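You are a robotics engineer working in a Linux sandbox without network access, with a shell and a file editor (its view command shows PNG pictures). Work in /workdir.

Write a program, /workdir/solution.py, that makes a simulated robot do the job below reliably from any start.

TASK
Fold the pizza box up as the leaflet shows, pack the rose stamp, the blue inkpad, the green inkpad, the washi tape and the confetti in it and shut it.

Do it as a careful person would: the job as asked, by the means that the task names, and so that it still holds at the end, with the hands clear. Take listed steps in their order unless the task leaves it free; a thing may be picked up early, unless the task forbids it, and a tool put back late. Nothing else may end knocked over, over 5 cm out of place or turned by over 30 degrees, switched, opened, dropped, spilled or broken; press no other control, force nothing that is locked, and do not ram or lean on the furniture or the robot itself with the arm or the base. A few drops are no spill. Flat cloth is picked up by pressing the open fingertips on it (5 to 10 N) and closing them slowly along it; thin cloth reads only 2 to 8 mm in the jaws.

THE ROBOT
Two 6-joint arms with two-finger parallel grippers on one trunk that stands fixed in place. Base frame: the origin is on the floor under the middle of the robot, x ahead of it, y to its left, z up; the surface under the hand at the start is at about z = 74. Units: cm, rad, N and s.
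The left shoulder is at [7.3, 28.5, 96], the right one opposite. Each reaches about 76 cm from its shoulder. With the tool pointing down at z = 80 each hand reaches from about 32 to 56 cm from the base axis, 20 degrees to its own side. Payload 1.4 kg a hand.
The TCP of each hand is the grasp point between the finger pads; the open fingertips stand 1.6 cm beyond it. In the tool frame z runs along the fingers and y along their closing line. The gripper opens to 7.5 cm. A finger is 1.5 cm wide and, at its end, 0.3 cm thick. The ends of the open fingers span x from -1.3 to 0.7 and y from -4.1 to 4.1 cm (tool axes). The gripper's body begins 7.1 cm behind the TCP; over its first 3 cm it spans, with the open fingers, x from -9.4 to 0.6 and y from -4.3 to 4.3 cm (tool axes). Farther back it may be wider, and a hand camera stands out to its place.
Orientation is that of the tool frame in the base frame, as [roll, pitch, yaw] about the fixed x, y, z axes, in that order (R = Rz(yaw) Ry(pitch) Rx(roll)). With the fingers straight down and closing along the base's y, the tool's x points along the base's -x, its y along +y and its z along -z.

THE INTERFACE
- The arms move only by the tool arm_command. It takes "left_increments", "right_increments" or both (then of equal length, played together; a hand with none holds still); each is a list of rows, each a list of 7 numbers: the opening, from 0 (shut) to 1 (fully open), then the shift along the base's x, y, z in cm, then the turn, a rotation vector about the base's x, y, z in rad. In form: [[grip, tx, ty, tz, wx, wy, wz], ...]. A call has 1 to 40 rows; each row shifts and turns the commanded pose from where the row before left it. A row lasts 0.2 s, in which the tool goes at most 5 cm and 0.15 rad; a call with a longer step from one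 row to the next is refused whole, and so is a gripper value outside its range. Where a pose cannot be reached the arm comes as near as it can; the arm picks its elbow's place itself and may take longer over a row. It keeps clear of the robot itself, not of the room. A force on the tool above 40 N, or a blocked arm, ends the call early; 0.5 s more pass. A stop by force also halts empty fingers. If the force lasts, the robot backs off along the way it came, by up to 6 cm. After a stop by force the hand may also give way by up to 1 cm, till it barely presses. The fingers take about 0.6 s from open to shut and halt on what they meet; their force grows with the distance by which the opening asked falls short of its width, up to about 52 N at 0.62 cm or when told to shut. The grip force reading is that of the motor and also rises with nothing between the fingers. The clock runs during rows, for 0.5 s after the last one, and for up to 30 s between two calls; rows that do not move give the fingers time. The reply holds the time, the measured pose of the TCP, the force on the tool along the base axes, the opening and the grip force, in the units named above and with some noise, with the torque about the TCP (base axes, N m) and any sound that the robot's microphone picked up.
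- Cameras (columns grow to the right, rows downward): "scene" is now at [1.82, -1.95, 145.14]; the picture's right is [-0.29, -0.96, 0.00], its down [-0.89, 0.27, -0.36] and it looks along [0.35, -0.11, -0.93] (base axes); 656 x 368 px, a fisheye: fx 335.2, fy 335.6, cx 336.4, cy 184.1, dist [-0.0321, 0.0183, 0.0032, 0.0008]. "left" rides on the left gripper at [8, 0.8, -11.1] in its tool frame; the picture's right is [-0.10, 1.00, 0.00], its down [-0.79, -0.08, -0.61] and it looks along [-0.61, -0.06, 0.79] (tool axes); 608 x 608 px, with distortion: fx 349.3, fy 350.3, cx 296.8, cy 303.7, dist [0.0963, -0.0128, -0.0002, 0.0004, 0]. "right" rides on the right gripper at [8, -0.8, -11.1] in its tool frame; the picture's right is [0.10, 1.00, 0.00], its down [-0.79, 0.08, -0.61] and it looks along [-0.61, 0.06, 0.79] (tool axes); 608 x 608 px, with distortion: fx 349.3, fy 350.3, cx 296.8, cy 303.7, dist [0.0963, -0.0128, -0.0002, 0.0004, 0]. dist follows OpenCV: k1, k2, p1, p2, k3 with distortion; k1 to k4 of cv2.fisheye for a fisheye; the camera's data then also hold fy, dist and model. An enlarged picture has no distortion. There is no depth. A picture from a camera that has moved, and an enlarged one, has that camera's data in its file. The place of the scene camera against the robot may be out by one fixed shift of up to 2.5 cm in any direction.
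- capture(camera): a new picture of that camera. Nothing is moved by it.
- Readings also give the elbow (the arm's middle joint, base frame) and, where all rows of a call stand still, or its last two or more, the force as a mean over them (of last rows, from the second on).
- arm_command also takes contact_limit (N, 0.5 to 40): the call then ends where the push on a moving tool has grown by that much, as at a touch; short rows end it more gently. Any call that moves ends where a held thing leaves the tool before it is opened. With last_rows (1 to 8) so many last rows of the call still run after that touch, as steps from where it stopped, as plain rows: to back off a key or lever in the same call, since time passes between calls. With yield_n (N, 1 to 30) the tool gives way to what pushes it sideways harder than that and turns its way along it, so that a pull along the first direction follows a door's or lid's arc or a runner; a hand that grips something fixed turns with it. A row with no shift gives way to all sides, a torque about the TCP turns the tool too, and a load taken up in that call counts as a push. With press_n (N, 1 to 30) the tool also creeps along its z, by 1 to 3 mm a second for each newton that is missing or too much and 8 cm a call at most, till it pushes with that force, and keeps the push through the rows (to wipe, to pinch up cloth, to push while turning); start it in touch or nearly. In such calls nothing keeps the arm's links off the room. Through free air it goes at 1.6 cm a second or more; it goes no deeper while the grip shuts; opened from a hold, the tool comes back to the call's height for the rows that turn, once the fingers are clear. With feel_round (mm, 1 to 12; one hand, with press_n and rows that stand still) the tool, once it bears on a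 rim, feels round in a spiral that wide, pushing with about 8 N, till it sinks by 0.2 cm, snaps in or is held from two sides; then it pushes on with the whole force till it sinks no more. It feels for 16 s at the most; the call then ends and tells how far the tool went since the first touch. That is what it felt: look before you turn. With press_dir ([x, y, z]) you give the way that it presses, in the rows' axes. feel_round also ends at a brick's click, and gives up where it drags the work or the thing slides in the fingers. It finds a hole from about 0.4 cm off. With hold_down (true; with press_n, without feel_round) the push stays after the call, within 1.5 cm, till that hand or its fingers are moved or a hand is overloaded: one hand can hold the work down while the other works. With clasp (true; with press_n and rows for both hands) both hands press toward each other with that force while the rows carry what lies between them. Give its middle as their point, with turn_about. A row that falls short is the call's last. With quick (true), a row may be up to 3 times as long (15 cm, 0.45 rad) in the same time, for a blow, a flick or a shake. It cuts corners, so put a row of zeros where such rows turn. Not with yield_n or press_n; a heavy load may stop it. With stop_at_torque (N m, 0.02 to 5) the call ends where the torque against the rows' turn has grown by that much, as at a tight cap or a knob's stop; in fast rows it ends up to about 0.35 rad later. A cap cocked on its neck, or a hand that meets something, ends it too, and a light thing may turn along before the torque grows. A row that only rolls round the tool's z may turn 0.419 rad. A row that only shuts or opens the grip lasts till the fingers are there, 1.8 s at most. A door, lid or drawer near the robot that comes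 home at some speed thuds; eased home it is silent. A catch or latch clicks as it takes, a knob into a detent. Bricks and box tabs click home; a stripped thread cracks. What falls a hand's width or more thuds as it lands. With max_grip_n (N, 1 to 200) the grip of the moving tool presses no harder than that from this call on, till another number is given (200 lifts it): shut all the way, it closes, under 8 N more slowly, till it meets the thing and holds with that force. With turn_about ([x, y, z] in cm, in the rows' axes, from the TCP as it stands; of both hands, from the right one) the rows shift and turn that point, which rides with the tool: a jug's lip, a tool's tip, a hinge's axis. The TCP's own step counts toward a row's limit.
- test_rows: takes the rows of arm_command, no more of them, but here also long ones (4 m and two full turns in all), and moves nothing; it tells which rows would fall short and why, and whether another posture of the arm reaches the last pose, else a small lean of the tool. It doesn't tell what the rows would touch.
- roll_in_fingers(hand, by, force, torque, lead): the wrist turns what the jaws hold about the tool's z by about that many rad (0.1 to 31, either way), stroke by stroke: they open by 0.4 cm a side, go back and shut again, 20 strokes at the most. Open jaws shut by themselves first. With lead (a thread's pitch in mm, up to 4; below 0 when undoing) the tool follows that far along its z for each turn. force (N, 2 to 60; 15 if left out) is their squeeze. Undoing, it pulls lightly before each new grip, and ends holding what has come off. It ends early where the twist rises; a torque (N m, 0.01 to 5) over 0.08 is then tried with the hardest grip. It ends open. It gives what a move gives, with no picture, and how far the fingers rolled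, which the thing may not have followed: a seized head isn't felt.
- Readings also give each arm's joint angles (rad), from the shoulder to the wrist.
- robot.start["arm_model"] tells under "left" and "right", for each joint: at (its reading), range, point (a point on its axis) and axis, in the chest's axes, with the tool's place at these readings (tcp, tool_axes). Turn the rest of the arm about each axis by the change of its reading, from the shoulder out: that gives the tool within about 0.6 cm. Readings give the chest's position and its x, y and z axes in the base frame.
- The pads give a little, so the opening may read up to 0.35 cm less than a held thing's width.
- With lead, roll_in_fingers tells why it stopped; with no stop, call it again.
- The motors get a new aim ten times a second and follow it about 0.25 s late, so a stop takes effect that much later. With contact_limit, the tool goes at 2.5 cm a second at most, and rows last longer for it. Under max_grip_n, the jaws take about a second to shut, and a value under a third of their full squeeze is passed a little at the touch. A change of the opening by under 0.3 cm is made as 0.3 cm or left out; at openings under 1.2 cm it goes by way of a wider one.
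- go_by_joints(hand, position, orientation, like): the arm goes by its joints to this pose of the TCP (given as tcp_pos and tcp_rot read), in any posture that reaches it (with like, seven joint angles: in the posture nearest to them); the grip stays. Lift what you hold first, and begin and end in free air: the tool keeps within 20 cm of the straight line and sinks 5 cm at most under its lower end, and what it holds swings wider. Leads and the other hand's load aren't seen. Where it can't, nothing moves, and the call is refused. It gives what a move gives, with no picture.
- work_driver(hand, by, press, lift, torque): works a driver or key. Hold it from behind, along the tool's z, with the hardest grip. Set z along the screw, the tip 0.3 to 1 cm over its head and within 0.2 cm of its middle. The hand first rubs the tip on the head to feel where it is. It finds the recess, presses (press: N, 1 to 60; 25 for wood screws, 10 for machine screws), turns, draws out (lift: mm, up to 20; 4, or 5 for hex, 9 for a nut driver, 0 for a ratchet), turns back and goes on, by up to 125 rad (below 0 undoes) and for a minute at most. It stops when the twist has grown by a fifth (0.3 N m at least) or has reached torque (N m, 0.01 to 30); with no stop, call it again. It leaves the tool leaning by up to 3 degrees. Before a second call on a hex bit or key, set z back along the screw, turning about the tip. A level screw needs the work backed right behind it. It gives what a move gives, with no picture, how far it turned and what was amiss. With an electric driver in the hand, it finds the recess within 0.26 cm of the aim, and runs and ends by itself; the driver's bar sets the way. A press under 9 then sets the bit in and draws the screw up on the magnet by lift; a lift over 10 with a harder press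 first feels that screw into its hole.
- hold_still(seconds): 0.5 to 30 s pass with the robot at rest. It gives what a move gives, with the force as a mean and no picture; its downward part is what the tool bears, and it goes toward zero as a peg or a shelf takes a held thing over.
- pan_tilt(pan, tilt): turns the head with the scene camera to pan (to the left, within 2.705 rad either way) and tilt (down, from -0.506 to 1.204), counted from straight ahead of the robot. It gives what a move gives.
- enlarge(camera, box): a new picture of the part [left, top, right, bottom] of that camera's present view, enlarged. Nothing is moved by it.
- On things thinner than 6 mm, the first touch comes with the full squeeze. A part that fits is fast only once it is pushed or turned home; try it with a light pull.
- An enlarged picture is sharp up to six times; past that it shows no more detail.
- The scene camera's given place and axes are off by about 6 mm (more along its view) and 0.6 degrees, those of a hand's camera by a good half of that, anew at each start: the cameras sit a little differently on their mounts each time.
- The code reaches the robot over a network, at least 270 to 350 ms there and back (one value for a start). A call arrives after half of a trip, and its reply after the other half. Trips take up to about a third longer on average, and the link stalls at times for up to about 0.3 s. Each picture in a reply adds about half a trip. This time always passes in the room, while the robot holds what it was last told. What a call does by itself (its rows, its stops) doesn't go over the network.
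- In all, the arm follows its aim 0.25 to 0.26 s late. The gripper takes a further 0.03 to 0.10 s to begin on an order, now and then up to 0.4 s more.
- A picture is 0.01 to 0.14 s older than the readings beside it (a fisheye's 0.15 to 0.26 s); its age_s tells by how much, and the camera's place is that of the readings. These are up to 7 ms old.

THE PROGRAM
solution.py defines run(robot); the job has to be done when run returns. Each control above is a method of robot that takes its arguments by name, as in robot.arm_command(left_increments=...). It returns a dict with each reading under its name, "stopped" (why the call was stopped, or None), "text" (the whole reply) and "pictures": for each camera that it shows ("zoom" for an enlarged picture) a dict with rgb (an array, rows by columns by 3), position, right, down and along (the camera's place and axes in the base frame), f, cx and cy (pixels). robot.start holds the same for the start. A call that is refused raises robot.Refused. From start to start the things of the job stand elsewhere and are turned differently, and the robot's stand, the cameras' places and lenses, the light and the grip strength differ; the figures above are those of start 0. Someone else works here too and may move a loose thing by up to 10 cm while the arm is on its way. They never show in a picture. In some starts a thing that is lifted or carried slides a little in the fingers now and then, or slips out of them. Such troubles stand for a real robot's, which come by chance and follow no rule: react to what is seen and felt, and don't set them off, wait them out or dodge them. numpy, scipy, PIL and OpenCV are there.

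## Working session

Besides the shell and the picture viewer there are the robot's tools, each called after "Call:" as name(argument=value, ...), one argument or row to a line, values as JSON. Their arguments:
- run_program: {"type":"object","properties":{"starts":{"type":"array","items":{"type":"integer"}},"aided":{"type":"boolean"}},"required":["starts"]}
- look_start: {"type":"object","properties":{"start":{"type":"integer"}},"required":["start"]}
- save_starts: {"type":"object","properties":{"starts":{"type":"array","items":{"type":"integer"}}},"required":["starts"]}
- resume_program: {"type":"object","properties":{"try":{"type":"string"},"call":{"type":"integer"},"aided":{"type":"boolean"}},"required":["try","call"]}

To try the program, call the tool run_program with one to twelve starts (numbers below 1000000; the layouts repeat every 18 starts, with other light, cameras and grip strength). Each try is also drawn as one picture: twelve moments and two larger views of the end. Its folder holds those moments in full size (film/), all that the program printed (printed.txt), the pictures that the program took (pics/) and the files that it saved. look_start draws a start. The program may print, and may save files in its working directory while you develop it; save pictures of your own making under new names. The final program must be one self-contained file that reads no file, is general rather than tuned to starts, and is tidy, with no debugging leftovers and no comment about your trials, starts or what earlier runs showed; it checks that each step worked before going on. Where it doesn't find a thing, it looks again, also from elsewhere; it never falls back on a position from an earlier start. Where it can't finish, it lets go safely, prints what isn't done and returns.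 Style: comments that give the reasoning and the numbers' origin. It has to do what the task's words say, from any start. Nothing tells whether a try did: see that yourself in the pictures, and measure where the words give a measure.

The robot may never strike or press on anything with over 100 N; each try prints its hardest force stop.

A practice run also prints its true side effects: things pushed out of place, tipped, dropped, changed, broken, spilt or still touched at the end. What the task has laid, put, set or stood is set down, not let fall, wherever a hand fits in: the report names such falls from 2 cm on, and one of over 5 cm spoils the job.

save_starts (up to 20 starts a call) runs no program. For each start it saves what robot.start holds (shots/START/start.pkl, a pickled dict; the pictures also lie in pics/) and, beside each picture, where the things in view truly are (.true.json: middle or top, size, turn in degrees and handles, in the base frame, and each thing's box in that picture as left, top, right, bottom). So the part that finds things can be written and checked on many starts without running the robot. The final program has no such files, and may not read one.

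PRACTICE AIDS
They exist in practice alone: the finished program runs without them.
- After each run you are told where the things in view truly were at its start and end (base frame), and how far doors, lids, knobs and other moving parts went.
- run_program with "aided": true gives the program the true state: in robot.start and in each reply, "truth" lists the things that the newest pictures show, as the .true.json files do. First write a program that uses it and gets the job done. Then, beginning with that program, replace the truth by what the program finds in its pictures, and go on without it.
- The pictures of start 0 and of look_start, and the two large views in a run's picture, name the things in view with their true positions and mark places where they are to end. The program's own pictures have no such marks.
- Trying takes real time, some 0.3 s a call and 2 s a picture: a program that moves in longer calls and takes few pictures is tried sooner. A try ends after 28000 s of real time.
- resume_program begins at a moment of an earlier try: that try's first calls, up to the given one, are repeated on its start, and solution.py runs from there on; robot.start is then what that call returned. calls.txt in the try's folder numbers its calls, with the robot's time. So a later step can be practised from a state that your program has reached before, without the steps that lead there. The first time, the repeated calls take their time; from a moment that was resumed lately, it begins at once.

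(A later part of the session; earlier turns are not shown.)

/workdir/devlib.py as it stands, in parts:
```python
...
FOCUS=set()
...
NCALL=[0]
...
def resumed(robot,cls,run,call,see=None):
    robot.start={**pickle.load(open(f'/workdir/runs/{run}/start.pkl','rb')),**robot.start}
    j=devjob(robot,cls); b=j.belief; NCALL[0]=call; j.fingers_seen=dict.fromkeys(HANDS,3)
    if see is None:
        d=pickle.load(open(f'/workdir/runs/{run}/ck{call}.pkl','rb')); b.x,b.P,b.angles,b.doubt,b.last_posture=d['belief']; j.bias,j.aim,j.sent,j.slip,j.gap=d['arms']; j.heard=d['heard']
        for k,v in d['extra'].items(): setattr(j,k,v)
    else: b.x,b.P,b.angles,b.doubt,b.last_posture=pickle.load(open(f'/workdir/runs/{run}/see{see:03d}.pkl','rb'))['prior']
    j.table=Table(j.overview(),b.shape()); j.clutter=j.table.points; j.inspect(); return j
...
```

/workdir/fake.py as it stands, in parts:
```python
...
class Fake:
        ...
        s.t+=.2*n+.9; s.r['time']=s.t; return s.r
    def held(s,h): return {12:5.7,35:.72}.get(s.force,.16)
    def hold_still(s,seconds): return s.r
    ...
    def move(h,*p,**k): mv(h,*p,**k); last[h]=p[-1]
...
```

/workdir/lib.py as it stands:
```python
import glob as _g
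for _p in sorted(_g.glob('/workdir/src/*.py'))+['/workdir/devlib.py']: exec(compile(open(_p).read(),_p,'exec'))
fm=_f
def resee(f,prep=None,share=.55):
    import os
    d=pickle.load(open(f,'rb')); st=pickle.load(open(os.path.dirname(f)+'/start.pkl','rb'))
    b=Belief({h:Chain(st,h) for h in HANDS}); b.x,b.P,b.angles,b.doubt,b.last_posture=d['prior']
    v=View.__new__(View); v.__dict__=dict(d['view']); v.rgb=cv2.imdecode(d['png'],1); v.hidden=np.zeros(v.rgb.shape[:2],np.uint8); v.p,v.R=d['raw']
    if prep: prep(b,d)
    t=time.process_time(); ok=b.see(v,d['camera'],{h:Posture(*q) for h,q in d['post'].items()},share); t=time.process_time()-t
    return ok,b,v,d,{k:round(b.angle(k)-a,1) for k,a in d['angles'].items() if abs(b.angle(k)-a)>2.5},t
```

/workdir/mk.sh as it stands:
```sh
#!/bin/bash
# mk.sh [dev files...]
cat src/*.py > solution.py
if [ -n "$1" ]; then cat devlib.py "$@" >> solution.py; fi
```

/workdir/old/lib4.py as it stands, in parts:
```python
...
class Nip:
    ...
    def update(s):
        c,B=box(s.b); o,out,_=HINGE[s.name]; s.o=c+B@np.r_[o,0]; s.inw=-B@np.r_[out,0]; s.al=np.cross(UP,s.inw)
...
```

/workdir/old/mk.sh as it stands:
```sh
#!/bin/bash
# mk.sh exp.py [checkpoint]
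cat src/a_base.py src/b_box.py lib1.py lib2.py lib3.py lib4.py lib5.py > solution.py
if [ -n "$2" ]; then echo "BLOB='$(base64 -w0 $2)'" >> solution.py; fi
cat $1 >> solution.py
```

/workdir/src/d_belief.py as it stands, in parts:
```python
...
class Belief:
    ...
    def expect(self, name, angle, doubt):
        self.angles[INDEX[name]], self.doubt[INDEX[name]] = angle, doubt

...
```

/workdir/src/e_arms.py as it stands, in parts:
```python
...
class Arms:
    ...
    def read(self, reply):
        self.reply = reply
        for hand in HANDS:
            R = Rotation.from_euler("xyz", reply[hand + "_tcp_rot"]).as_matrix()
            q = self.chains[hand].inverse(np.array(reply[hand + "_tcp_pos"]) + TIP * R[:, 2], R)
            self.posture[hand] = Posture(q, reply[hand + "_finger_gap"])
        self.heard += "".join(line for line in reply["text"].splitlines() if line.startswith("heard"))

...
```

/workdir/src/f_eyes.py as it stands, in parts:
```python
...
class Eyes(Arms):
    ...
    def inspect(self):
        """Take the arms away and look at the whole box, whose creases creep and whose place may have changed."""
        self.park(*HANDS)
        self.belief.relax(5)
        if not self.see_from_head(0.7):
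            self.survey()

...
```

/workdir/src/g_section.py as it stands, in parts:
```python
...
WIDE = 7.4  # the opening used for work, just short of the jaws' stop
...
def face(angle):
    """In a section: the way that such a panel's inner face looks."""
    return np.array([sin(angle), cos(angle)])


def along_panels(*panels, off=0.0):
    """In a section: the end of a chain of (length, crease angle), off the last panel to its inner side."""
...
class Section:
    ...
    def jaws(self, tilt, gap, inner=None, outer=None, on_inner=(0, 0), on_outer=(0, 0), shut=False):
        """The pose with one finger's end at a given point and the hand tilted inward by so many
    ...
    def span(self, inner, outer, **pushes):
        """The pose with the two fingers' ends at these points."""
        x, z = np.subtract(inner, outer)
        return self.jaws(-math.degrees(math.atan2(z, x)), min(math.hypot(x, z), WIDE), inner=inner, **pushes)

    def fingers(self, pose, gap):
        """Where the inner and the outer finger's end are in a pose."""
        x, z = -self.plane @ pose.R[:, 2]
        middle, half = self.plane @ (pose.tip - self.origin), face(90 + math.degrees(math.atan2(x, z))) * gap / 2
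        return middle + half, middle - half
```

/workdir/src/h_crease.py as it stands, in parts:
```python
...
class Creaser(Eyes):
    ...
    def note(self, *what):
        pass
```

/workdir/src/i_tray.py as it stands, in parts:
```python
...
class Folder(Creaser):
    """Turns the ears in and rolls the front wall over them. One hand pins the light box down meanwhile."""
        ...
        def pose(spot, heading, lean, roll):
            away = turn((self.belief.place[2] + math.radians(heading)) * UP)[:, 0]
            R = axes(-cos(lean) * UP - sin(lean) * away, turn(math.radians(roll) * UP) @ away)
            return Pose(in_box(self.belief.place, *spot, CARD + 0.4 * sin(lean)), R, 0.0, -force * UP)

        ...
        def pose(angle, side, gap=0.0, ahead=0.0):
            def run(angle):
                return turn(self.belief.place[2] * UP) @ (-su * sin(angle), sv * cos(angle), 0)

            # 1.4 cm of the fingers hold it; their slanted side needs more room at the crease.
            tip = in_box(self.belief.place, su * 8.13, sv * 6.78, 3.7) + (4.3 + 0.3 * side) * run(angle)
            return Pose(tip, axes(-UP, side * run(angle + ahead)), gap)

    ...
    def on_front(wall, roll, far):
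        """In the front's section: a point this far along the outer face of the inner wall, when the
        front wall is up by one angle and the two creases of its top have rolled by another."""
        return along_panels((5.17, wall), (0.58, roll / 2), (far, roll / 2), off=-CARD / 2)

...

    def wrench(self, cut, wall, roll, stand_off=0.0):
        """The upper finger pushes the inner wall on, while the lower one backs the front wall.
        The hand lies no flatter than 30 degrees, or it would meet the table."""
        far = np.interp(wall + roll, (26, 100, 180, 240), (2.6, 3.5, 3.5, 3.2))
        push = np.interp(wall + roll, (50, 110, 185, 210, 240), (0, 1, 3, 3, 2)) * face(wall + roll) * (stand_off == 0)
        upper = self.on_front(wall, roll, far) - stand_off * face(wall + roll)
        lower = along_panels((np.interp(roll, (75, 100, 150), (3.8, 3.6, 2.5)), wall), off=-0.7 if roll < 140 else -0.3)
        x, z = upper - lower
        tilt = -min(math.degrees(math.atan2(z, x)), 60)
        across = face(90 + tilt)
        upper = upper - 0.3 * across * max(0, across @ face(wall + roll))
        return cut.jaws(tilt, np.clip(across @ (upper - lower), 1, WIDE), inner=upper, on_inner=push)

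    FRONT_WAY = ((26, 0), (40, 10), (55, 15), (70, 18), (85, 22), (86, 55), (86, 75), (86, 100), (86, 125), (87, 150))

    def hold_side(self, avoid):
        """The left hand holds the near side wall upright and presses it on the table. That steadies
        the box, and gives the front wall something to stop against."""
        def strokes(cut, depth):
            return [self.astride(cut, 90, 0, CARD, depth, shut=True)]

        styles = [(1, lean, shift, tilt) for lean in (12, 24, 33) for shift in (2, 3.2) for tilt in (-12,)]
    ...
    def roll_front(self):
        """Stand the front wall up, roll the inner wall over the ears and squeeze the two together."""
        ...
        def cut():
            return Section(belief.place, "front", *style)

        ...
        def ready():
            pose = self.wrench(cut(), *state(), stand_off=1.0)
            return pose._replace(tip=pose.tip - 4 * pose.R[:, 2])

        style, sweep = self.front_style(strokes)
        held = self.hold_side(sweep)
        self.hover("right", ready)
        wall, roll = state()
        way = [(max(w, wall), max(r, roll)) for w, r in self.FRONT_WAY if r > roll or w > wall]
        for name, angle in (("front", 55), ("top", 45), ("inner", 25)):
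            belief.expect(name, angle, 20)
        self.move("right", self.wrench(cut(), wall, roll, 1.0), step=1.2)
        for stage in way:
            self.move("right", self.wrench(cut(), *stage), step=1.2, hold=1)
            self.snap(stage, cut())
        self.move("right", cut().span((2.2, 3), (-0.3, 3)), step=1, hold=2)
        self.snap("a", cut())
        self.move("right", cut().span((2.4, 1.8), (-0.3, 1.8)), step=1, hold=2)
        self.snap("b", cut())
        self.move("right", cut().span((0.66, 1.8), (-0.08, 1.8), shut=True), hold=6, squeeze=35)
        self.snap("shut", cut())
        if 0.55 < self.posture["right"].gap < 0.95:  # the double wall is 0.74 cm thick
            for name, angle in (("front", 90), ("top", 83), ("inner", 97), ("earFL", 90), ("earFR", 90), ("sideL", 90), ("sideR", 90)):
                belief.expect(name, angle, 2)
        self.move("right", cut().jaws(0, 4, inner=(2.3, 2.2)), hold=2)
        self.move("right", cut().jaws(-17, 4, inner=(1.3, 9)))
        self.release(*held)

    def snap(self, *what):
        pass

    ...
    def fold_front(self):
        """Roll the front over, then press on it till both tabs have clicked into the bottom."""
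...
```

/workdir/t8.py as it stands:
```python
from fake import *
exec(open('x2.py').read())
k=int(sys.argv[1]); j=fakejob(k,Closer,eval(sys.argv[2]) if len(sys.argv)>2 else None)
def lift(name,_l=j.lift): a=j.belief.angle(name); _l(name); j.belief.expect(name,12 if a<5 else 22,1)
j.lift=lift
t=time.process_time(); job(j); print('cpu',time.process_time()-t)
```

```bash
cd /workdir && python - <<'E'
p='src/i_tray.py'; s=open(p).read()
old=s[s.index("    def wrench"):s.index("    FRONT_WAY")]
new='''    def wrench(self, cut, wall, roll, stand_off=0.0):
        """The upper finger pushes the inner wall on, 1 cm from its edge, while the lower one backs the
        front wall. With the upper one standing off, the lower one pushes that wall itself.
        The hand lies no flatter than 30 degrees, or it would meet the table."""
        push = np.interp(wall + roll, (50, 100, 130), (0, 1, 3)) * face(wall + roll) * (stand_off == 0)
        upper = self.on_front(wall, roll, 4.1) - stand_off * face(wall + roll)
        behind = 0.1 if stand_off else np.interp(roll, (125, 150), (0.7, 0.3))
        lower = along_panels((np.interp(roll, (75, 100, 150), (3.8, 3.6, 2.0)), wall), off=-behind)
        x, z = upper - lower
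        tilt = -min(math.degrees(math.atan2(z, x)), 60)
        across = face(90 + tilt)
        upper = upper - 0.3 * across * max(0, across @ face(wall + roll))
        return cut.jaws(tilt, np.clip(across @ (upper - lower), 1, WIDE), inner=upper, on_inner=push)

'''
s=s.replace(old,new)
old=s[s.index("        way = [(max(w, wall), max(r, roll))"):s.index("        self.move(\"right\", cut().jaws(0, 4, inner=(2.3, 2.2))")]
new='''        way = [(max(w, wall), max(r, roll)) for w, r in self.FRONT_WAY if r > roll or w > wall]
        if roll > 45:  # pressed on now, the inner wall would drag the ears along and come down on them
            way = [(w, roll, 1.0) for w in (65, 80, 93, 93, 93)] + [(w, r) for w, r in way if r > roll]
        for name, angle in (("front", 55), ("top", 45), ("inner", 25)):
            belief.expect(name, angle, 20)
        self.move("right", self.wrench(cut(), wall, roll, 1.0), step=1.2)
        for stage in way:
            self.move("right", self.wrench(cut(), *stage), step=1.2, hold=1)
            self.snap(stage, cut())
        for press in (2, 6, 10):
            # The tabs have to be scraped along the bottom, which takes a squeeze low down.
            self.move("right", cut().span((2.3, 1.4), (-0.3, 1.4), on_inner=(-2, -press)), step=1, hold=2, squeeze=45)
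            self.snap("low", cut())
            self.move("right", cut().span((0.66, 1.6), (-0.08, 1.6), shut=True), hold=6)
            self.snap("shut", cut())
            if 0.55 < self.posture["right"].gap < 0.95:  # the double wall is 0.74 cm thick
                for name, angle in (("front", 90), ("top", 83), ("inner", 97), ("earFL", 90), ("earFR", 90), ("sideL", 90), ("sideR", 90)):
                    belief.expect(name, angle, 2)
                break
'''
s=s.replace(old,new)
open(p,'w').write(s)
E
cat > x4.py <<'E'
def _snap(s,tag,cut):
    if isinstance(tag,str): snap(s,f'{NCALL[0]}','left')
    g=s.posture['right'].gap
    s.note(tag,cut.fingers(s.pose('right'),g),g,np.array(s.reply['right_contact_force']),s.heard)
Folder.snap=_snap
@guarded
def run(robot):
    j=resumed(robot,Closer,'061_start13',275,54); FOCUS.update({'front','top','inner','earFL','earFR','sideR'})
    j.roll_front(); j.inspect(); j.note('end',j.heard,j.belief.angles)
    if j.belief.angle('front')<84: return
    j.fold_front(); j.note('front done')
E
sed -i 's/{12:5.7,35:.72}/{12:5.7,45:.72}/' fake.py; ./mk.sh x4.py; python t8.py 1 2>&1 | tail -1
```

```text
cpu 7.716483862
```

Call:
resume_program(
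  try="061_start13",
  call=275,
  aided=true,
)

```text
start 13: the program ran to its end; ended at 815 s after 95 calls; force stops 0; side effects: none; picture: runs/064_start13/film.png
truly, at the start (base frame, cm): pizza box middle [52.3, 23.0, 74.1], turned -2.0 degrees; rose stamp middle [45.7, -13.5, 75.4], turned 23.0 degrees; pizza box inside top [52.3, 23.1, 74.2], turned -2.0 degrees; blue inkpad middle [43.4, -6.7, 75.3], turned 14.0 degrees; green inkpad middle [50.2, -4.6, 75.3], turned 21.0 degrees; washi tape middle [52.5, -11.4, 75.3], turned 18.0 degrees; confetti middle [51.2, -19.4, 75.4], turned 18.0 degrees; pizza box left front ear middle [41.3, 13.7, 74.1], turned to -0.0 degrees (shut 90.0, open 0.0); pizza box left side middle [41.6, 23.3, 74.1], turned to -0.0 degrees (shut 90.0, open 0.0); pizza box front wall middle [52.0, 13.3, 74.1], turned to -0.0 degrees (shut 90.0, open 0.0); pizza box wall top middle [51.9, 10.5, 74.1], turned to -0.0 degrees (shut 90.0, open 0.0); pizza box left back ear middle [42.0, 32.9, 74.1], turned to 0.0 degrees (shut 90.0, open 0.0); pizza box inner wall middle [51.8, 7.6, 74.1], turned to -0.0 degrees (shut 90.0, open 0.0); pizza box back wall middle [52.7, 32.6, 74.1], turned to -0.0 degrees (shut 90.0, open 0.0); pizza box left lid wing middle [43.3, 42.5, 74.1], turned to 0.0 degrees (shut 90.0, open 0.0); pizza box right front ear middle [62.6, 12.9, 74.1], turned to -0.0 degrees (shut 90.0, open 0.0)
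truly, at the end (base frame, cm): pizza box middle [39.6, 19.9, 74.1], turned -2.0 degrees; rose stamp middle [45.7, -13.5, 75.4], turned 23.0 degrees; pizza box inside top [39.6, 20.0, 74.3], turned -2.0 degrees; blue inkpad middle [43.4, -6.7, 75.3], turned 14.0 degrees; green inkpad middle [50.2, -4.6, 75.3], turned 21.0 degrees; washi tape middle [52.5, -11.4, 75.3], turned 18.0 degrees; confetti middle [51.2, -19.4, 75.4], turned 18.0 degrees; pizza box left lid wing middle [30.6, 39.3, 74.1], turned to 0.4 degrees (shut 90.0, open 0.0); pizza box lid flap middle [40.5, 47.5, 74.1], turned to 0.0 degrees (shut 90.0, open 0.0); pizza box lid middle [40.3, 38.7, 74.1], turned to 0.0 degrees (shut 90.0, open 0.0); pizza box left back ear middle [34.0, 26.9, 77.2], turned to 88.3 degrees (shut 90.0, open 0.0); pizza box back wall middle [40.0, 29.5, 74.1], turned to -0.0 degrees (shut 90.0, open 0.0); pizza box right lid wing middle [49.9, 38.7, 74.1], turned to 0.7 degrees (shut 90.0, open 0.0); pizza box left side middle [31.0, 20.1, 76.7], turned to 79.0 degrees (shut 90.0, open 0.0); pizza box right back ear middle [45.6, 26.6, 77.1], turned to 86.2 degrees (shut 90.0, open 0.0); pizza box left front ear middle [33.7, 13.2, 77.2], turned to 88.5 degrees (shut 90.0, open 0.0)
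truly, parts that move: pizza box left front ear turns from 90 (shut) to 0 (open) degrees: -0 at the start, -0 to 104 on the way, 88.5 at the end; pizza box left side turns from 90 (shut) to 0 (open) degrees: -0 at the start, -0 to 90 on the way, 79 at the end; pizza box front wall turns from 90 (shut) to 0 (open) degrees: -0 at the start, -0 to 90.6 on the way, 40.3 at the end; pizza box wall top turns from 90 (shut) to 0 (open) degrees: -0 at the start, -0 to 98 on the way, 55.2 at the end; pizza box left back ear turns from 90 (shut) to 0 (open) degrees: 0 at the start, 0 to 88.4 on the way, 88.3 at the end; pizza box inner wall turns from 90 (shut) to 0 (open) degrees: -0 at the start, -0 to 109.1 on the way, 58.7 at the end; pizza box back wall turns from 90 (shut) to 0 (open) degrees: -0 at the start, -0.2 to 0.2 on the way, -0 at the end; pizza box left lid wing turns from 90 (shut) to 0 (open) degrees: 0 at the start, 0 to 0.4 on the way, 0.4 at the end
```

```bash
cd /workdir; cut -c1-200 runs/064_start13/log.txt | grep -v '^    ' | sed 's/sideL=90 //' | sed -n '4,32p'
```

```text
657/289 [40.4 10] [[-7.41 6.63] [-8.53 4.73]] 2.21 [1 0.3 -1.8]  | earFL=88 front=44 top=1 inner=1 earFR=87 [39.2 19.2 -3]
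659/290 [55 15] [[-4.82 8.62] [-6.75 5.26]] 3.88 [0.1 -0.6 -2]  | earFL=88 front=64 top=2 inner=1 earFR=87 [39.2 19.2 -3]
660/291 [70 18] [[-2.26 9.71] [-4.8 5.25]] 5.13 [-0.8 -1.2 0.1]  | earFL=89 front=79 top=3 inner=3 earFR=88 [39.2 19.2 -3]
662/292 [85 22] [[0.57 9.79] [-2.42 4.61]] 5.98 [-0.8 -2.3 1.4]  | earFL=90 front=90 top=9 inner=8 earFR=91 sideR=82 [39.2 19.2 -3]
664/293 [86 55] [[2.75 8.02] [-1.21 3.53]] 5.98 [1 -2.7 1.7]  | earFL=90 front=90 top=41 inner=14 earFR=95 sideR=82 [39.2 19.2 -3]
665/294 [86 75] [[3.35 6.95] [-1.64 3.66]] 5.98 [-0.9 -3.8 2.9]  | earFL=92 front=91 top=54 inner=19 earFR=97 sideR=83 [39.2 19.2 -3]
667/295 [86 100] [[3.6 5.21] [-1.57 3.61]] 5.41 [-0.2 -2.3 1.9]  | earFL=91 front=90 top=81 inner=18 earFR=95 sideR=88 [39.2 19.2 -3]
668/296 [86 125] [[2.97 3.93] [-1.61 3.34]] 4.62 [-1.2 -0.5 2]  | earFL=90 front=88 top=97 inner=24 earFR=90 sideR=90 [39.2 19.2 -3]
670/297 [87 150] [[1.85 2.55] [-1.13 2.64]] 2.99 [-4.4 -7.3 2.8]  | earFL=90 front=89 top=98 inner=52 earFR=90 sideR=90 [39.2 19.2 -3]
671/299 low [[1.78 2.02] [-0.8 2.07]] 2.58 [1.1 2.7 3.7]  | earFL=90 front=89 top=98 inner=58 earFR=90 sideR=90 [39.2 19.2 -3]
674/301 shut [[0.4 2.13] [-0.31 2.14]] 0.71 [-0.3 -1.3 0.3]  | earFL=90 front=90 top=71 inner=109 earFR=90 sideR=89 [39.2 19.2 -3]
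   see#4 scene False [257 368] {'sideL': 8} [-0.4 0.4 -0.4]
690/313 end  [0 91.42 83 97 0.18 0.1 -0.09 82.3 89.62 89.66 0.04 81.92 87.52 90 0.22] | earFL=88 front=90 top=71 inner=109 earFR=90 sideR=89 [39.2 19.2 -3]
690/313 front is [91.42 83 97]  | earFL=88 front=90 top=71 inner=109 earFR=90 sideR=89 [39.2 19.2 -3]
690/313 style front [1 0 0] 0.64 | earFL=88 front=90 top=71 inner=109 earFR=90 sideR=89 [39.2 19.2 -3]
   see#6 right True [118 196] {'inner': 40, 'top': 30, 'front': 40} [-0.4 0.3 -0.1]
   see#7 scene False [250 373] {'earFL': 5} [-0.6 0.2 -1.1]
720/327 front is [92.48 83.03 97.01]  | earFL=84 front=90 top=71 inner=109 earFR=90 sideR=89 [39.4 19.3 -2]
720/327 style front [1 0 4.5] 0.23 | earFL=84 front=90 top=71 inner=109 earFR=90 sideR=89 [39.4 19.3 -2]
   see#9 right True [144 208] {'inner': 39, 'top': 28, 'front': 52} [-0.4 0.3 -0.8]
   see#10 scene False [251 371]  [-0.6 0.1 -0.8]
749/341 front is [97.31 83.08 97.02]  | earFL=88 front=90 top=71 inner=109 earFR=90 sideR=89 [39.6 19.5 -2]
749/341 style front [1 0 -4.5] 0.22 | earFL=88 front=90 top=71 inner=109 earFR=90 sideR=89 [39.6 19.5 -2]
   see#12 right True [98 171] {'inner': 38, 'top': 28, 'front': 57} [-0.4 0.3 -0.5]
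   see#13 scene False [270 402]  [-0.5 0.2 -0.5]
779/355 front is [97.63 83.11 97.02]  | earFL=88 front=90 top=71 inner=109 earFR=90 sideR=89 [39.7 19.6 -2]
779/355 style front [1 0 0] 0.24 | earFL=88 front=90 top=71 inner=109 earFR=90 sideR=89 [39.7 19.6 -2]
   see#15 right False [113 207] {'inner': 38, 'top': 28, 'front': 57} [-0.4 0.3 -0.2]
   see#16 right True [114 207] {'inner': 38, 'top': 28, 'front': 58} [-0.6 0.1 -0.3]
```

```bash
cd /workdir && grep -l "click" runs/0[1-5]*/printed.txt; f=$(grep -l "shut 25" runs/*/printed.txt | head -1); echo $f; cut -c1-200 $f | head -20; for f in $(grep -l "click" runs/0[1-5]*/printed.txt | head -3); do echo $f; grep -B3 -A3 click $f | cut -c1-220 | head -24; done; cat old/e18.py | cut -c1-250
```

```text
runs/041_start16/printed.txt
runs/044_start16/printed.txt
runs/047_start16/printed.txt
runs/035_start16/printed.txt
front wall [(np.float64(58.1385330645651), 1)]
start: T -6 gap 2.49 in 1.83 4.21 out -0.65 3.96 F -2 5 G 0 [36.9, 15.2, 74.1] 0.0 t0 LS=90 RS=90 LFE=92 RFE=92 LBE=89 RBE=88 FW=91 WT=100 IW=23
left away: T -6 gap 2.49 in 1.83 4.22 out -0.65 3.97 F -2 5 G 1 [36.9, 15.2, 74.1] 0.0 t0 LS=90 RS=90 LFE=91 RFE=90 LBE=89 RBE=88 FW=90 WT=100 IW=23 LW=1
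down: T 2 gap 2.67 in 1.40 0.79 out -1.27 0.90 F -6 3 G 1 [36.8, 14.6, 74.1] 0.0 t0 LS=90 RS=90 LFE=90 RFE=90 LBE=89 RBE=88 FW=90 WT=99 IW=58 LW=1
shut 8: T 2 gap 2.34 in 0.97 0.78 out -1.37 0.85 F -1 3 G 7 [36.7, 14.5, 74.1] 0.0 t0 LS=90 RS=90 LFE=90 RFE=90 LBE=89 RBE=88 FW=89 WT=97 IW=64 LW=1
shut 15: T 2 gap 1.68 in 0.35 0.75 out -1.32 0.82 F -8 4 G 8 [36.7, 14.6, 74.1] 0.0 t0 LS=89 RS=90 LFE=90 RFE=90 LBE=89 RBE=88 FW=89 WT=79 IW=91 LW=1
shut 25: T 3 gap 0.72 in -0.24 0.73 out -0.96 0.76 F -2 2 G 34 [36.7, 14.7, 74.1] 0.0 t0 LS=89 RS=90 LFE=90 RFE=90 LBE=89 RBE=88 FW=90 WT=76 IW=104 LW=1
shut 50: T 3 gap 0.72 in -0.23 0.72 out -0.95 0.75 F 0 2 G 34 [36.7, 14.7, 74.1] 0.0 t0 LS=89 RS=90 LFE=90 RFE=90 LBE=89 RBE=88 FW=90 WT=76 IW=104 LW=1
free: T -13 gap 4.02 in -0.11 5.54 out -4.03 4.64 F 4 -1 G 0 [36.7, 14.7, 74.1] 0.0 t0 LS=89 RS=90 LFE=90 RFE=90 LBE=89 RBE=88 FW=90 WT=80 IW=100 LW=1
box [36.7, 14.7, 74.1] 0.0 t0 LS=89 RS=90 LBE=89 RBE=88 LW=1 RW=1
CHECKPOINT front 826.7
runs/041_start16/printed.txt
front wall [(np.float64(46.55023900796614), 1)]
NOTE ['heard: click, click']
V: T -39 gap 2.19 in 0.59 5.20 out -1.12 3.82 F -1 7 G 2 [42.3, 9.1, 74.1] 3.0 t0 LS=89 LFE=90 RFE=90 FW=90 WT=84 IW=96 LID=-2 FL=97 LW=84
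20 2 [-0.2  22.56  4.41] [ 3.8  4.8 -2.3] box [42.6, 8.9, 74.1] 1.0 t0 LFE=91 RFE=90 FW=90 WT=84 IW=95 LID=3 FL=97 LW=84 RW=91
40 2 [-0.19 19.47  9.59] [ 2.5  2.3 -2. ] box [42.7, 8.9, 74.2] 1.0 t0 LFE=91 RFE=90 FW=90 WT=84 IW=95 LID=9 FL=97 LW=84 RW=91
runs/044_start16/printed.txt
  pinched: T -26 gap 0.15 x -0.87 z 3.00 Fz 0 G 51 box [39.7, 13.3, 74.1] -1.0 t0 LS=89 RS=90 LBE=88 RBE=87 FL=63 LW=84 RW=82
  tilt: T -1 gap 0.15 x 0.36 z 3.19 Fz -1 G 51 box [39.6, 13.4, 74.2] -1.0 t0 LS=89 RS=90 LBE=88 RBE=87 FL=88 LW=84 RW=82
front wall [(np.float64(76.78953278387488), 1)]
NOTE ['heard: click, click']
V: T -39 gap 2.19 in 0.78 5.21 out -0.91 3.82 F -2 6 G 2 [39.7, 13.4, 74.1] -1.0 t0 LFE=91 RFE=90 FW=90 WT=84 IW=95 FL=88 LW=84 RW=82
1.508958216134415 -1
CHECKPOINT pinched 1128.9
runs/047_start16/printed.txt
  pinched: T -27 gap 0.15 x -0.67 z 2.89 Fz 1 G 51 box [39.8, 12.5, 74.1] -1.0 t0 LS=89 RS=90 LBE=88 RBE=87 FL=62 LW=84 RW=93
  tilt: T -1 gap 0.15 x 0.39 z 3.05 Fz 1 G 51 box [39.8, 12.6, 74.2] -1.0 t1 LS=89 RS=90 LBE=88 RBE=87 FL=89 LW=84 RW=93
front wall [(np.float64(77.05379075901679), 1)]
NOTE ['heard: click, click']
V: T -39 gap 2.34 in 0.89 5.22 out -0.92 3.74 F -1 6 G 1 [39.9, 12.7, 74.1] -2.0 t0 LFE=91 RFE=90 FW=90 WT=84 IW=96 FL=89 LW=84 RW=93
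1.5008029150710196 -1
CHECKPOINT pinched 1147.6
def run(robot):
    b=restore(robot,BLOB); resync(b,'left'); resync(b,'right'); look(b); b.local['left']=np.array([0,0,-.3])
    for name,T0,Tm in [('left lid wing',-25,42),('right lid wing',-12,33),('lid flap',-25,55)]:
        n=Nip(b,'left',name)
        for k in range(4):
            print(name,'lift',k); n.lift(touch=k==0,Tm=25 if k==0 else 33)
            if ang(b,name)>16: break
        n.pinch(ang(b,name),T0); n.tilt(Tm); n.release(); b.cap('left')
        checkpoint(b,name.split()[0])
    look(b); print(tstr(b.last))
    checkpoint(b,'wings'); b.save()
```

```bash
cd /workdir && python - <<'E'
p='src/i_tray.py'; s=open(p).read()
s=s.replace("for press in (2, 6, 10):","for press in (5, 9, 13):")
s=s.replace('''0.95:  # the double wall is 0.74 cm thick
''','''0.95:  # the double wall is 0.74 cm thick
                for squeeze, push in ((8, 0), (8, 8), (8, 16), (5, 12)):
                    self.move("right", cut().span((0.66, 1.6), (-0.08, 1.6), shut=True, on_inner=(0, -push)), step=0.7, hold=3, squeeze=squeeze)
                    self.snap(f"seat {squeeze} {push} {self.reply['right_finger_force']}", cut())
''')
s=s.replace('''        self.move("right", cut().jaws(0, 4, inner=(2.3, 2.2)), hold=2)''','''        self.move("right", cut().jaws(0, 4, inner=(2.3, 2.2)), hold=2, squeeze=40)
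        self.snap("open", cut())''')
open(p,'w').write(s)
E
sed -i 's/^    if j.belief.angle(.front.)<84: return/    return/' x4.py; sed -i 's/{12:5.7,45:.72}/{12:5.7,45:.72}/' fake.py; ./mk.sh x4.py; python t8.py 1 2>&1 | tail -1
```

```text
cpu 8.121499959000001
```

```bash
cd /workdir && ls && wc -l src/*.py && cat mk.sh && cat x4.py && cat src/i_tray.py
```

```text
ck0.pkl
dev0.py
devlib.py
fake.py
lib.py
mk.sh
mont.py
old
pics
runs
shots
solution.py
src
start0
t1.py
t2.py
t3.py
t4.py
t5.py
t6.py
t7.py
t8.py
w
x1.py
x2.py
x3.py
x4.py
  179 src/a_base.py
  122 src/b_box.py
  261 src/c_vision.py
  202 src/d_belief.py
  221 src/e_arms.py
  112 src/f_eyes.py
   72 src/g_section.py
  267 src/h_crease.py
  253 src/i_tray.py
  115 src/j_lid.py
 1804 total
#!/bin/bash
# mk.sh [dev files...]
cat src/*.py > solution.py
if [ -n "$1" ]; then cat devlib.py "$@" >> solution.py; fi
def _snap(s,tag,cut):
    if isinstance(tag,str): snap(s,f'{NCALL[0]}','left')
    g=s.posture['right'].gap
    s.note(tag,cut.fingers(s.pose('right'),g),g,np.array(s.reply['right_contact_force']),s.heard)
Folder.snap=_snap
@guarded
def run(robot):
    j=resumed(robot,Closer,'061_start13',275,54); FOCUS.update({'front','top','inner','earFL','earFR','sideR'})
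    j.roll_front(); j.inspect(); j.note('end',j.heard,j.belief.angles)
    return
    j.fold_front(); j.note('front done')
# ---------------------------------------------------------------- ears and front wall

def swept(poses):
    """Points on a hand in all these poses."""
    return np.vstack([hand_points(*pose[:3]) for pose in poses])


class Folder(Creaser):
    """Turns the ears in and rolls the front wall over them. One hand pins the light box down meanwhile."""

    def pin(self, hand, spots, headings, force, avoid):
        """Press the shut fingers on one of these spots (u, v) of the flat card. The hand leans
        toward one of these headings (degrees from +u), clear of the points that the other will sweep."""
        def pose(spot, heading, lean, roll):
            away = turn((self.belief.place[2] + math.radians(heading)) * UP)[:, 0]
            R = axes(-cos(lean) * UP - sin(lean) * away, turn(math.radians(roll) * UP) @ away)
            return Pose(in_box(self.belief.place, *spot, CARD + 0.4 * sin(lean)), R, 0.0, -force * UP)

        options = [(spot, heading, lean, roll) for lean in (25, 33, 41) for spot in spots for heading in headings
                   for roll in (90, -90, 45, -45)]
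        option = self.choose(hand, options, lambda o: [pose(*o), raised(pose(*o), 7)], avoid, enough=0.22)
        self.note("pin", option, self.last_ease)
        self.hover(hand, lambda: raised(pose(*option), 7))
        self.land(hand, pose(*option))
        return pose(*option)

    def turn_ear(self, name, top):
        """Pinch an ear from above and roll the wrist, which folds it nearly flat onto its side wall."""
        su, sv = (-1 if name[-1] == "L" else 1), (-1 if name[-2] == "F" else 1)
        start = max(self.belief.angle(name), 0)

        def pose(angle, side, gap=0.0, ahead=0.0):
            def run(angle):
                return turn(self.belief.place[2] * UP) @ (-su * sin(angle), sv * cos(angle), 0)

            # 1.4 cm of the fingers hold it; their slanted side needs more room at the crease.
            tip = in_box(self.belief.place, su * 8.13, sv * 6.78, 3.7) + (4.3 + 0.3 * side) * run(angle)
            return Pose(tip, axes(-UP, side * run(angle + ahead)), gap)

        def strokes(side, ahead):
            return [pose(start, side, 6, ahead)] + [pose(angle, side) for angle in np.linspace(start + ahead, top, 6)]

        # Where the wrist's range is short, the jaws come down already turned a little.
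        side, ahead = self.choose("left", [(s, a) for a in (0, 12, 24) for s in (-1, 1)], lambda o: strokes(*o))
        self.note("ear", name, side, ahead, self.last_ease)
        spots = [(0, -15)] if sv > 0 else [(-6 * su, -16.5), (-3 * su, -16.5)]
        headings = (-90, -110, -70) if sv > 0 else (-73, -55, -90) if su < 0 else (-143, -160, -125)
        pinned = self.pin("right", spots, headings, 12, swept(strokes(side, ahead)))
        self.hover("left", lambda: raised(pose(start, side, 6, ahead), 6))
        start = max(self.belief.angle(name), 0)
        self.move("left", raised(pose(start, side, 6, ahead), 3), pose(start, side, 6, ahead), step=2)
        self.move("left", pose(start + ahead, side), hold=4)
        self.belief.expect(name, start, 10)
        if not 0.07 < self.posture["left"].gap < 0.5:
            raise Trouble("the jaws missed the ear")
        self.belief.expect(name, 90, 15)
        self.move("left", *[pose(angle, side)._replace(moment=su * sv * (10 + angle / 8) * UP)
                            for angle in np.linspace(start + ahead + 10, top, 9)], hold=1)
        self.note("rolled")
        self.move("left", *[pose(angle, side) for angle in np.linspace(top - 10, 90, 4)])
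        self.move("left", pose(90, side, 3.5), hold=2)
        self.move("left", raised(pose(90, side, 3.5), 7))
        self.belief.expect(name, 89, 6)
        self.belief.loosen(0.5, 2)
        self.park("left")
        self.take_off("right", pinned)

    def fold_ear(self, name):
        for tries in range(5):
            if self.belief.angle(name) > 78:
                return
            try:
                self.settle()
                self.turn_ear(name, 168 + min(tries, 2))
            except Trouble as trouble:
                self.recover(trouble)
            self.inspect()
        raise GiveUp(f"the {name} doesn't stay in")

    @staticmethod
    def on_front(wall, roll, far):
        """In the front's section: a point this far along the outer face of the inner wall, when the
        front wall is up by one angle and the two creases of its top have rolled by another."""
        return along_panels((5.17, wall), (0.58, roll / 2), (far, roll / 2), off=-CARD / 2)

    def front_style(self, strokes):
        """The right hand's lean for some strokes at the front, and the points that it sweeps in them."""
        style = self.choose("right", [(1, lean) for lean in (0, 10, 20, 30)],
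                            lambda style: strokes(Section(self.belief.place, "front", *style)), enough=0.2)
        self.note("front", style, self.last_ease)
        return style, swept(strokes(Section(self.belief.place, "front", *style)))

    def lift_front(self):
        """Raise the 11 cm long front. It is too wide to be spanned, so one finger pushes against
        its cut edge and lifts that by friction. A first short lift leaves the edge off the table,
        where the pad takes a better hold."""
        def at_edge(cut, wall, roll, depth, tilt, push):
            x, z = self.on_front(wall, roll, 5.09) - depth * ray(max(90 + tilt, wall + roll))
            return cut.jaws(tilt, 3, outer=(x, max(z, 0.05)), on_outer=(push, 0))

        def on_table(x, push):
            return cut.jaws(-8, 3, outer=(x, 0.05), on_outer=(push, -3))

        def engage():
            self.move("right", on_table(-12, 0), on_table(-10.84, 7), step=0.7, hold=1)
            off = cut.fingers(self.pose("right"), 3)[1][0] + 10.84
            self.note("edge", off)
            if abs(off) > 1.3:
                raise Trouble("the finger didn't catch the front's edge")
            cut.origin += off * cut.plane[0]

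        def strokes(cut):
            return [at_edge(cut, *stage) for stage in (
                (1, 4, 0, -8, 4), (8, 18, 0.2, -6, 4), (20, 26, 0.2, -8, 3), (40, 28, 0.6, -18, 1.5),
                (60, 28, 0.9, -28, 1.5), (78, 28, 1.0, -35, 1.5))]

        style, sweep = self.front_style(strokes)
        card = self.belief.shape().points()
        pinned = self.pin("left", [(-2.5, 0.8), (-2.5, -0.5)], (90, 105, 75), 20, np.vstack([sweep, card[card[:, 2] > TABLE + 2]]))
        self.hover("right", lambda: Section(self.belief.place, "front", *style).jaws(-8, 3, outer=(-12.3, 6)))
        cut = Section(self.belief.place, "front", *style)
        self.land("right", cut.jaws(-8, 3, outer=(-12.3, 0), on_outer=(0, -4)))
        engage()
        self.move("right", *[at_edge(cut, *stage) for stage in ((1, 2, 0, -8, 4), (5, 8, 0, -6, 4), (1, 2, 0, -8, 3))], step=0.6)
        self.move("right", cut.jaws(-8, 3, outer=(-12.3, 0.5)), step=1.5)
        engage()
        self.belief.expect("front", 30, 14)
        self.belief.expect("top", 5, 6)
        self.move("right", *strokes(cut), step=1)
        self.note("front up")
        self.move("right", at_edge(cut, 50, 22, 0.7, -30, 0), at_edge(cut, 30, 10, 0.5, -35, 0), cut.jaws(-40, 3, outer=(-13, 8)))
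        self.belief.loosen(0.5, 2)
        self.park("right")
        self.take_off("left", pinned)

    def wrench(self, cut, wall, roll, stand_off=0.0):
        """The upper finger pushes the inner wall on, 1 cm from its edge, while the lower one backs the
        front wall. With the upper one standing off, the lower one pushes that wall itself.
        The hand lies no flatter than 30 degrees, or it would meet the table."""
        push = np.interp(wall + roll, (50, 100, 130), (0, 1, 3)) * face(wall + roll) * (stand_off == 0)
        upper = self.on_front(wall, roll, 4.1) - stand_off * face(wall + roll)
        behind = 0.1 if stand_off else np.interp(roll, (125, 150), (0.7, 0.3))
        lower = along_panels((np.interp(roll, (75, 100, 150), (3.8, 3.6, 2.0)), wall), off=-behind)
        x, z = upper - lower
        tilt = -min(math.degrees(math.atan2(z, x)), 60)
        across = face(90 + tilt)
        upper = upper - 0.3 * across * max(0, across @ face(wall + roll))
        return cut.jaws(tilt, np.clip(across @ (upper - lower), 1, WIDE), inner=upper, on_inner=push)

    FRONT_WAY = ((26, 0), (40, 10), (55, 15), (70, 18), (85, 22), (86, 55), (86, 75), (86, 100), (86, 125), (87, 150))

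    def hold_side(self, avoid):
        """The left hand holds the near side wall upright and presses it on the table. That steadies
        the box, and gives the front wall something to stop against."""
        def strokes(cut, depth):
            return [self.astride(cut, 90, 0, CARD, depth, shut=True)]

        styles = [(1, lean, shift, tilt) for lean in (12, 24, 33) for shift in (2, 3.2) for tilt in (-12,)]
        cut, depth, _ = self.take_edge("sideL", strokes, styles, avoid)
        upright, = strokes(cut, depth)
        self.move("left", upright, hold=2)
        self.belief.expect("sideL", 90, 3)
        self.see("left")
        self.move("left", upright._replace(force=-12 * UP), hold=1)
        return cut, 0, depth

    def roll_front(self):
        """Stand the front wall up, roll the inner wall over the ears and squeeze the two together."""
        belief = self.belief

        def strokes(cut):
            return [self.wrench(cut, *stage) for stage in self.FRONT_WAY[1::2]] + [cut.span((2.4, 1.8), (-0.3, 1.8))]

        def cut():
            return Section(belief.place, "front", *style)

        def state():
            return belief.angle("front"), max(belief.angle("top") + belief.angle("inner"), 0)

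        def ready():
            pose = self.wrench(cut(), *state(), stand_off=1.0)
            return pose._replace(tip=pose.tip - 4 * pose.R[:, 2])

        style, sweep = self.front_style(strokes)
        held = self.hold_side(sweep)
        self.hover("right", ready)
        wall, roll = state()
        way = [(max(w, wall), max(r, roll)) for w, r in self.FRONT_WAY if r > roll or w > wall]
        if roll > 45:  # pressed on now, the inner wall would drag the ears along and come down on them
            way = [(w, roll, 1.0) for w in (65, 80, 93, 93, 93)] + [(w, r) for w, r in way if r > roll]
        for name, angle in (("front", 55), ("top", 45), ("inner", 25)):
            belief.expect(name, angle, 20)
        self.move("right", self.wrench(cut(), wall, roll, 1.0), step=1.2)
        for stage in way:
            self.move("right", self.wrench(cut(), *stage), step=1.2, hold=1)
            self.snap(stage, cut())
        for press in (5, 9, 13):
            # The tabs have to be scraped along the bottom, which takes a squeeze low down.
            self.move("right", cut().span((2.3, 1.4), (-0.3, 1.4), on_inner=(-2, -press)), step=1, hold=2, squeeze=45)
            self.snap("low", cut())
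            self.move("right", cut().span((0.66, 1.6), (-0.08, 1.6), shut=True), hold=6)
            self.snap("shut", cut())
            if 0.55 < self.posture["right"].gap < 0.95:  # the double wall is 0.74 cm thick
                for squeeze, push in ((8, 0), (8, 8), (8, 16), (5, 12)):
                    self.move("right", cut().span((0.66, 1.6), (-0.08, 1.6), shut=True, on_inner=(0, -push)), step=0.7, hold=3, squeeze=squeeze)
                    self.snap(f"seat {squeeze} {push} {self.reply['right_finger_force']}", cut())
                for name, angle in (("front", 90), ("top", 83), ("inner", 97), ("earFL", 90), ("earFR", 90), ("sideL", 90), ("sideR", 90)):
                    belief.expect(name, angle, 2)
                break
        self.move("right", cut().jaws(0, 4, inner=(2.3, 2.2)), hold=2, squeeze=40)
        self.snap("open", cut())
        self.move("right", cut().jaws(-17, 4, inner=(1.3, 9)))
        self.release(*held)

    def snap(self, *what):
        pass

    @staticmethod
    def saddle(cut, force):
        """The tilted, slightly open jaws sit on the front wall's top like a V and press it down."""
        return cut.jaws(-40, 2.2, inner=(1.1, 4.8), on_inner=(0, -force))

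    def hold_front(self, force, shift=0.0):
        cut, = self.approach("right", "front", lambda cut: [self.saddle(cut, force)], [(1, lean, shift) for lean in (0, 12, -12, 24)], 5)
        self.move("right", raised(self.saddle(cut, 0), 1.7), step=2)
        self.move("right", self.saddle(cut, 4), step=0.4)
        self.move("right", self.saddle(cut, force), step=0.8, hold=2)
        return cut

    def leave_front(self, cut):
        self.move("right", self.saddle(cut, 0), cut.jaws(-45, 2.2, inner=(-1, 6.3)), cut.jaws(-45, 2.2, inner=(-5, 7.5)), step=2.5)

    def fold_front(self):
        """Roll the front over, then press on it till both tabs have clicked into the bottom."""
        presses = iter(((12, 0), (16, 4.5), (16, -4.5), (22, 0)))
        for _ in range(12):
            self.note("front is", self.belief.angles[1:4], self.heard)
            try:
                if self.belief.angle("top") + self.belief.angle("inner") < 170 or self.belief.angle("front") < 84:
                    self.settle()
                    self.heard = ""
                    self.lift_front() if self.belief.angle("front") < 22 else self.roll_front()
                else:
                    press = next(presses, None)
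                    if self.heard.count("click") >= 2 or press is None:
                        return
                    self.leave_front(self.hold_front(*press))
            except Trouble as trouble:
                self.recover(trouble)
            self.inspect()
        raise GiveUp("the front wall doesn't lock")
```

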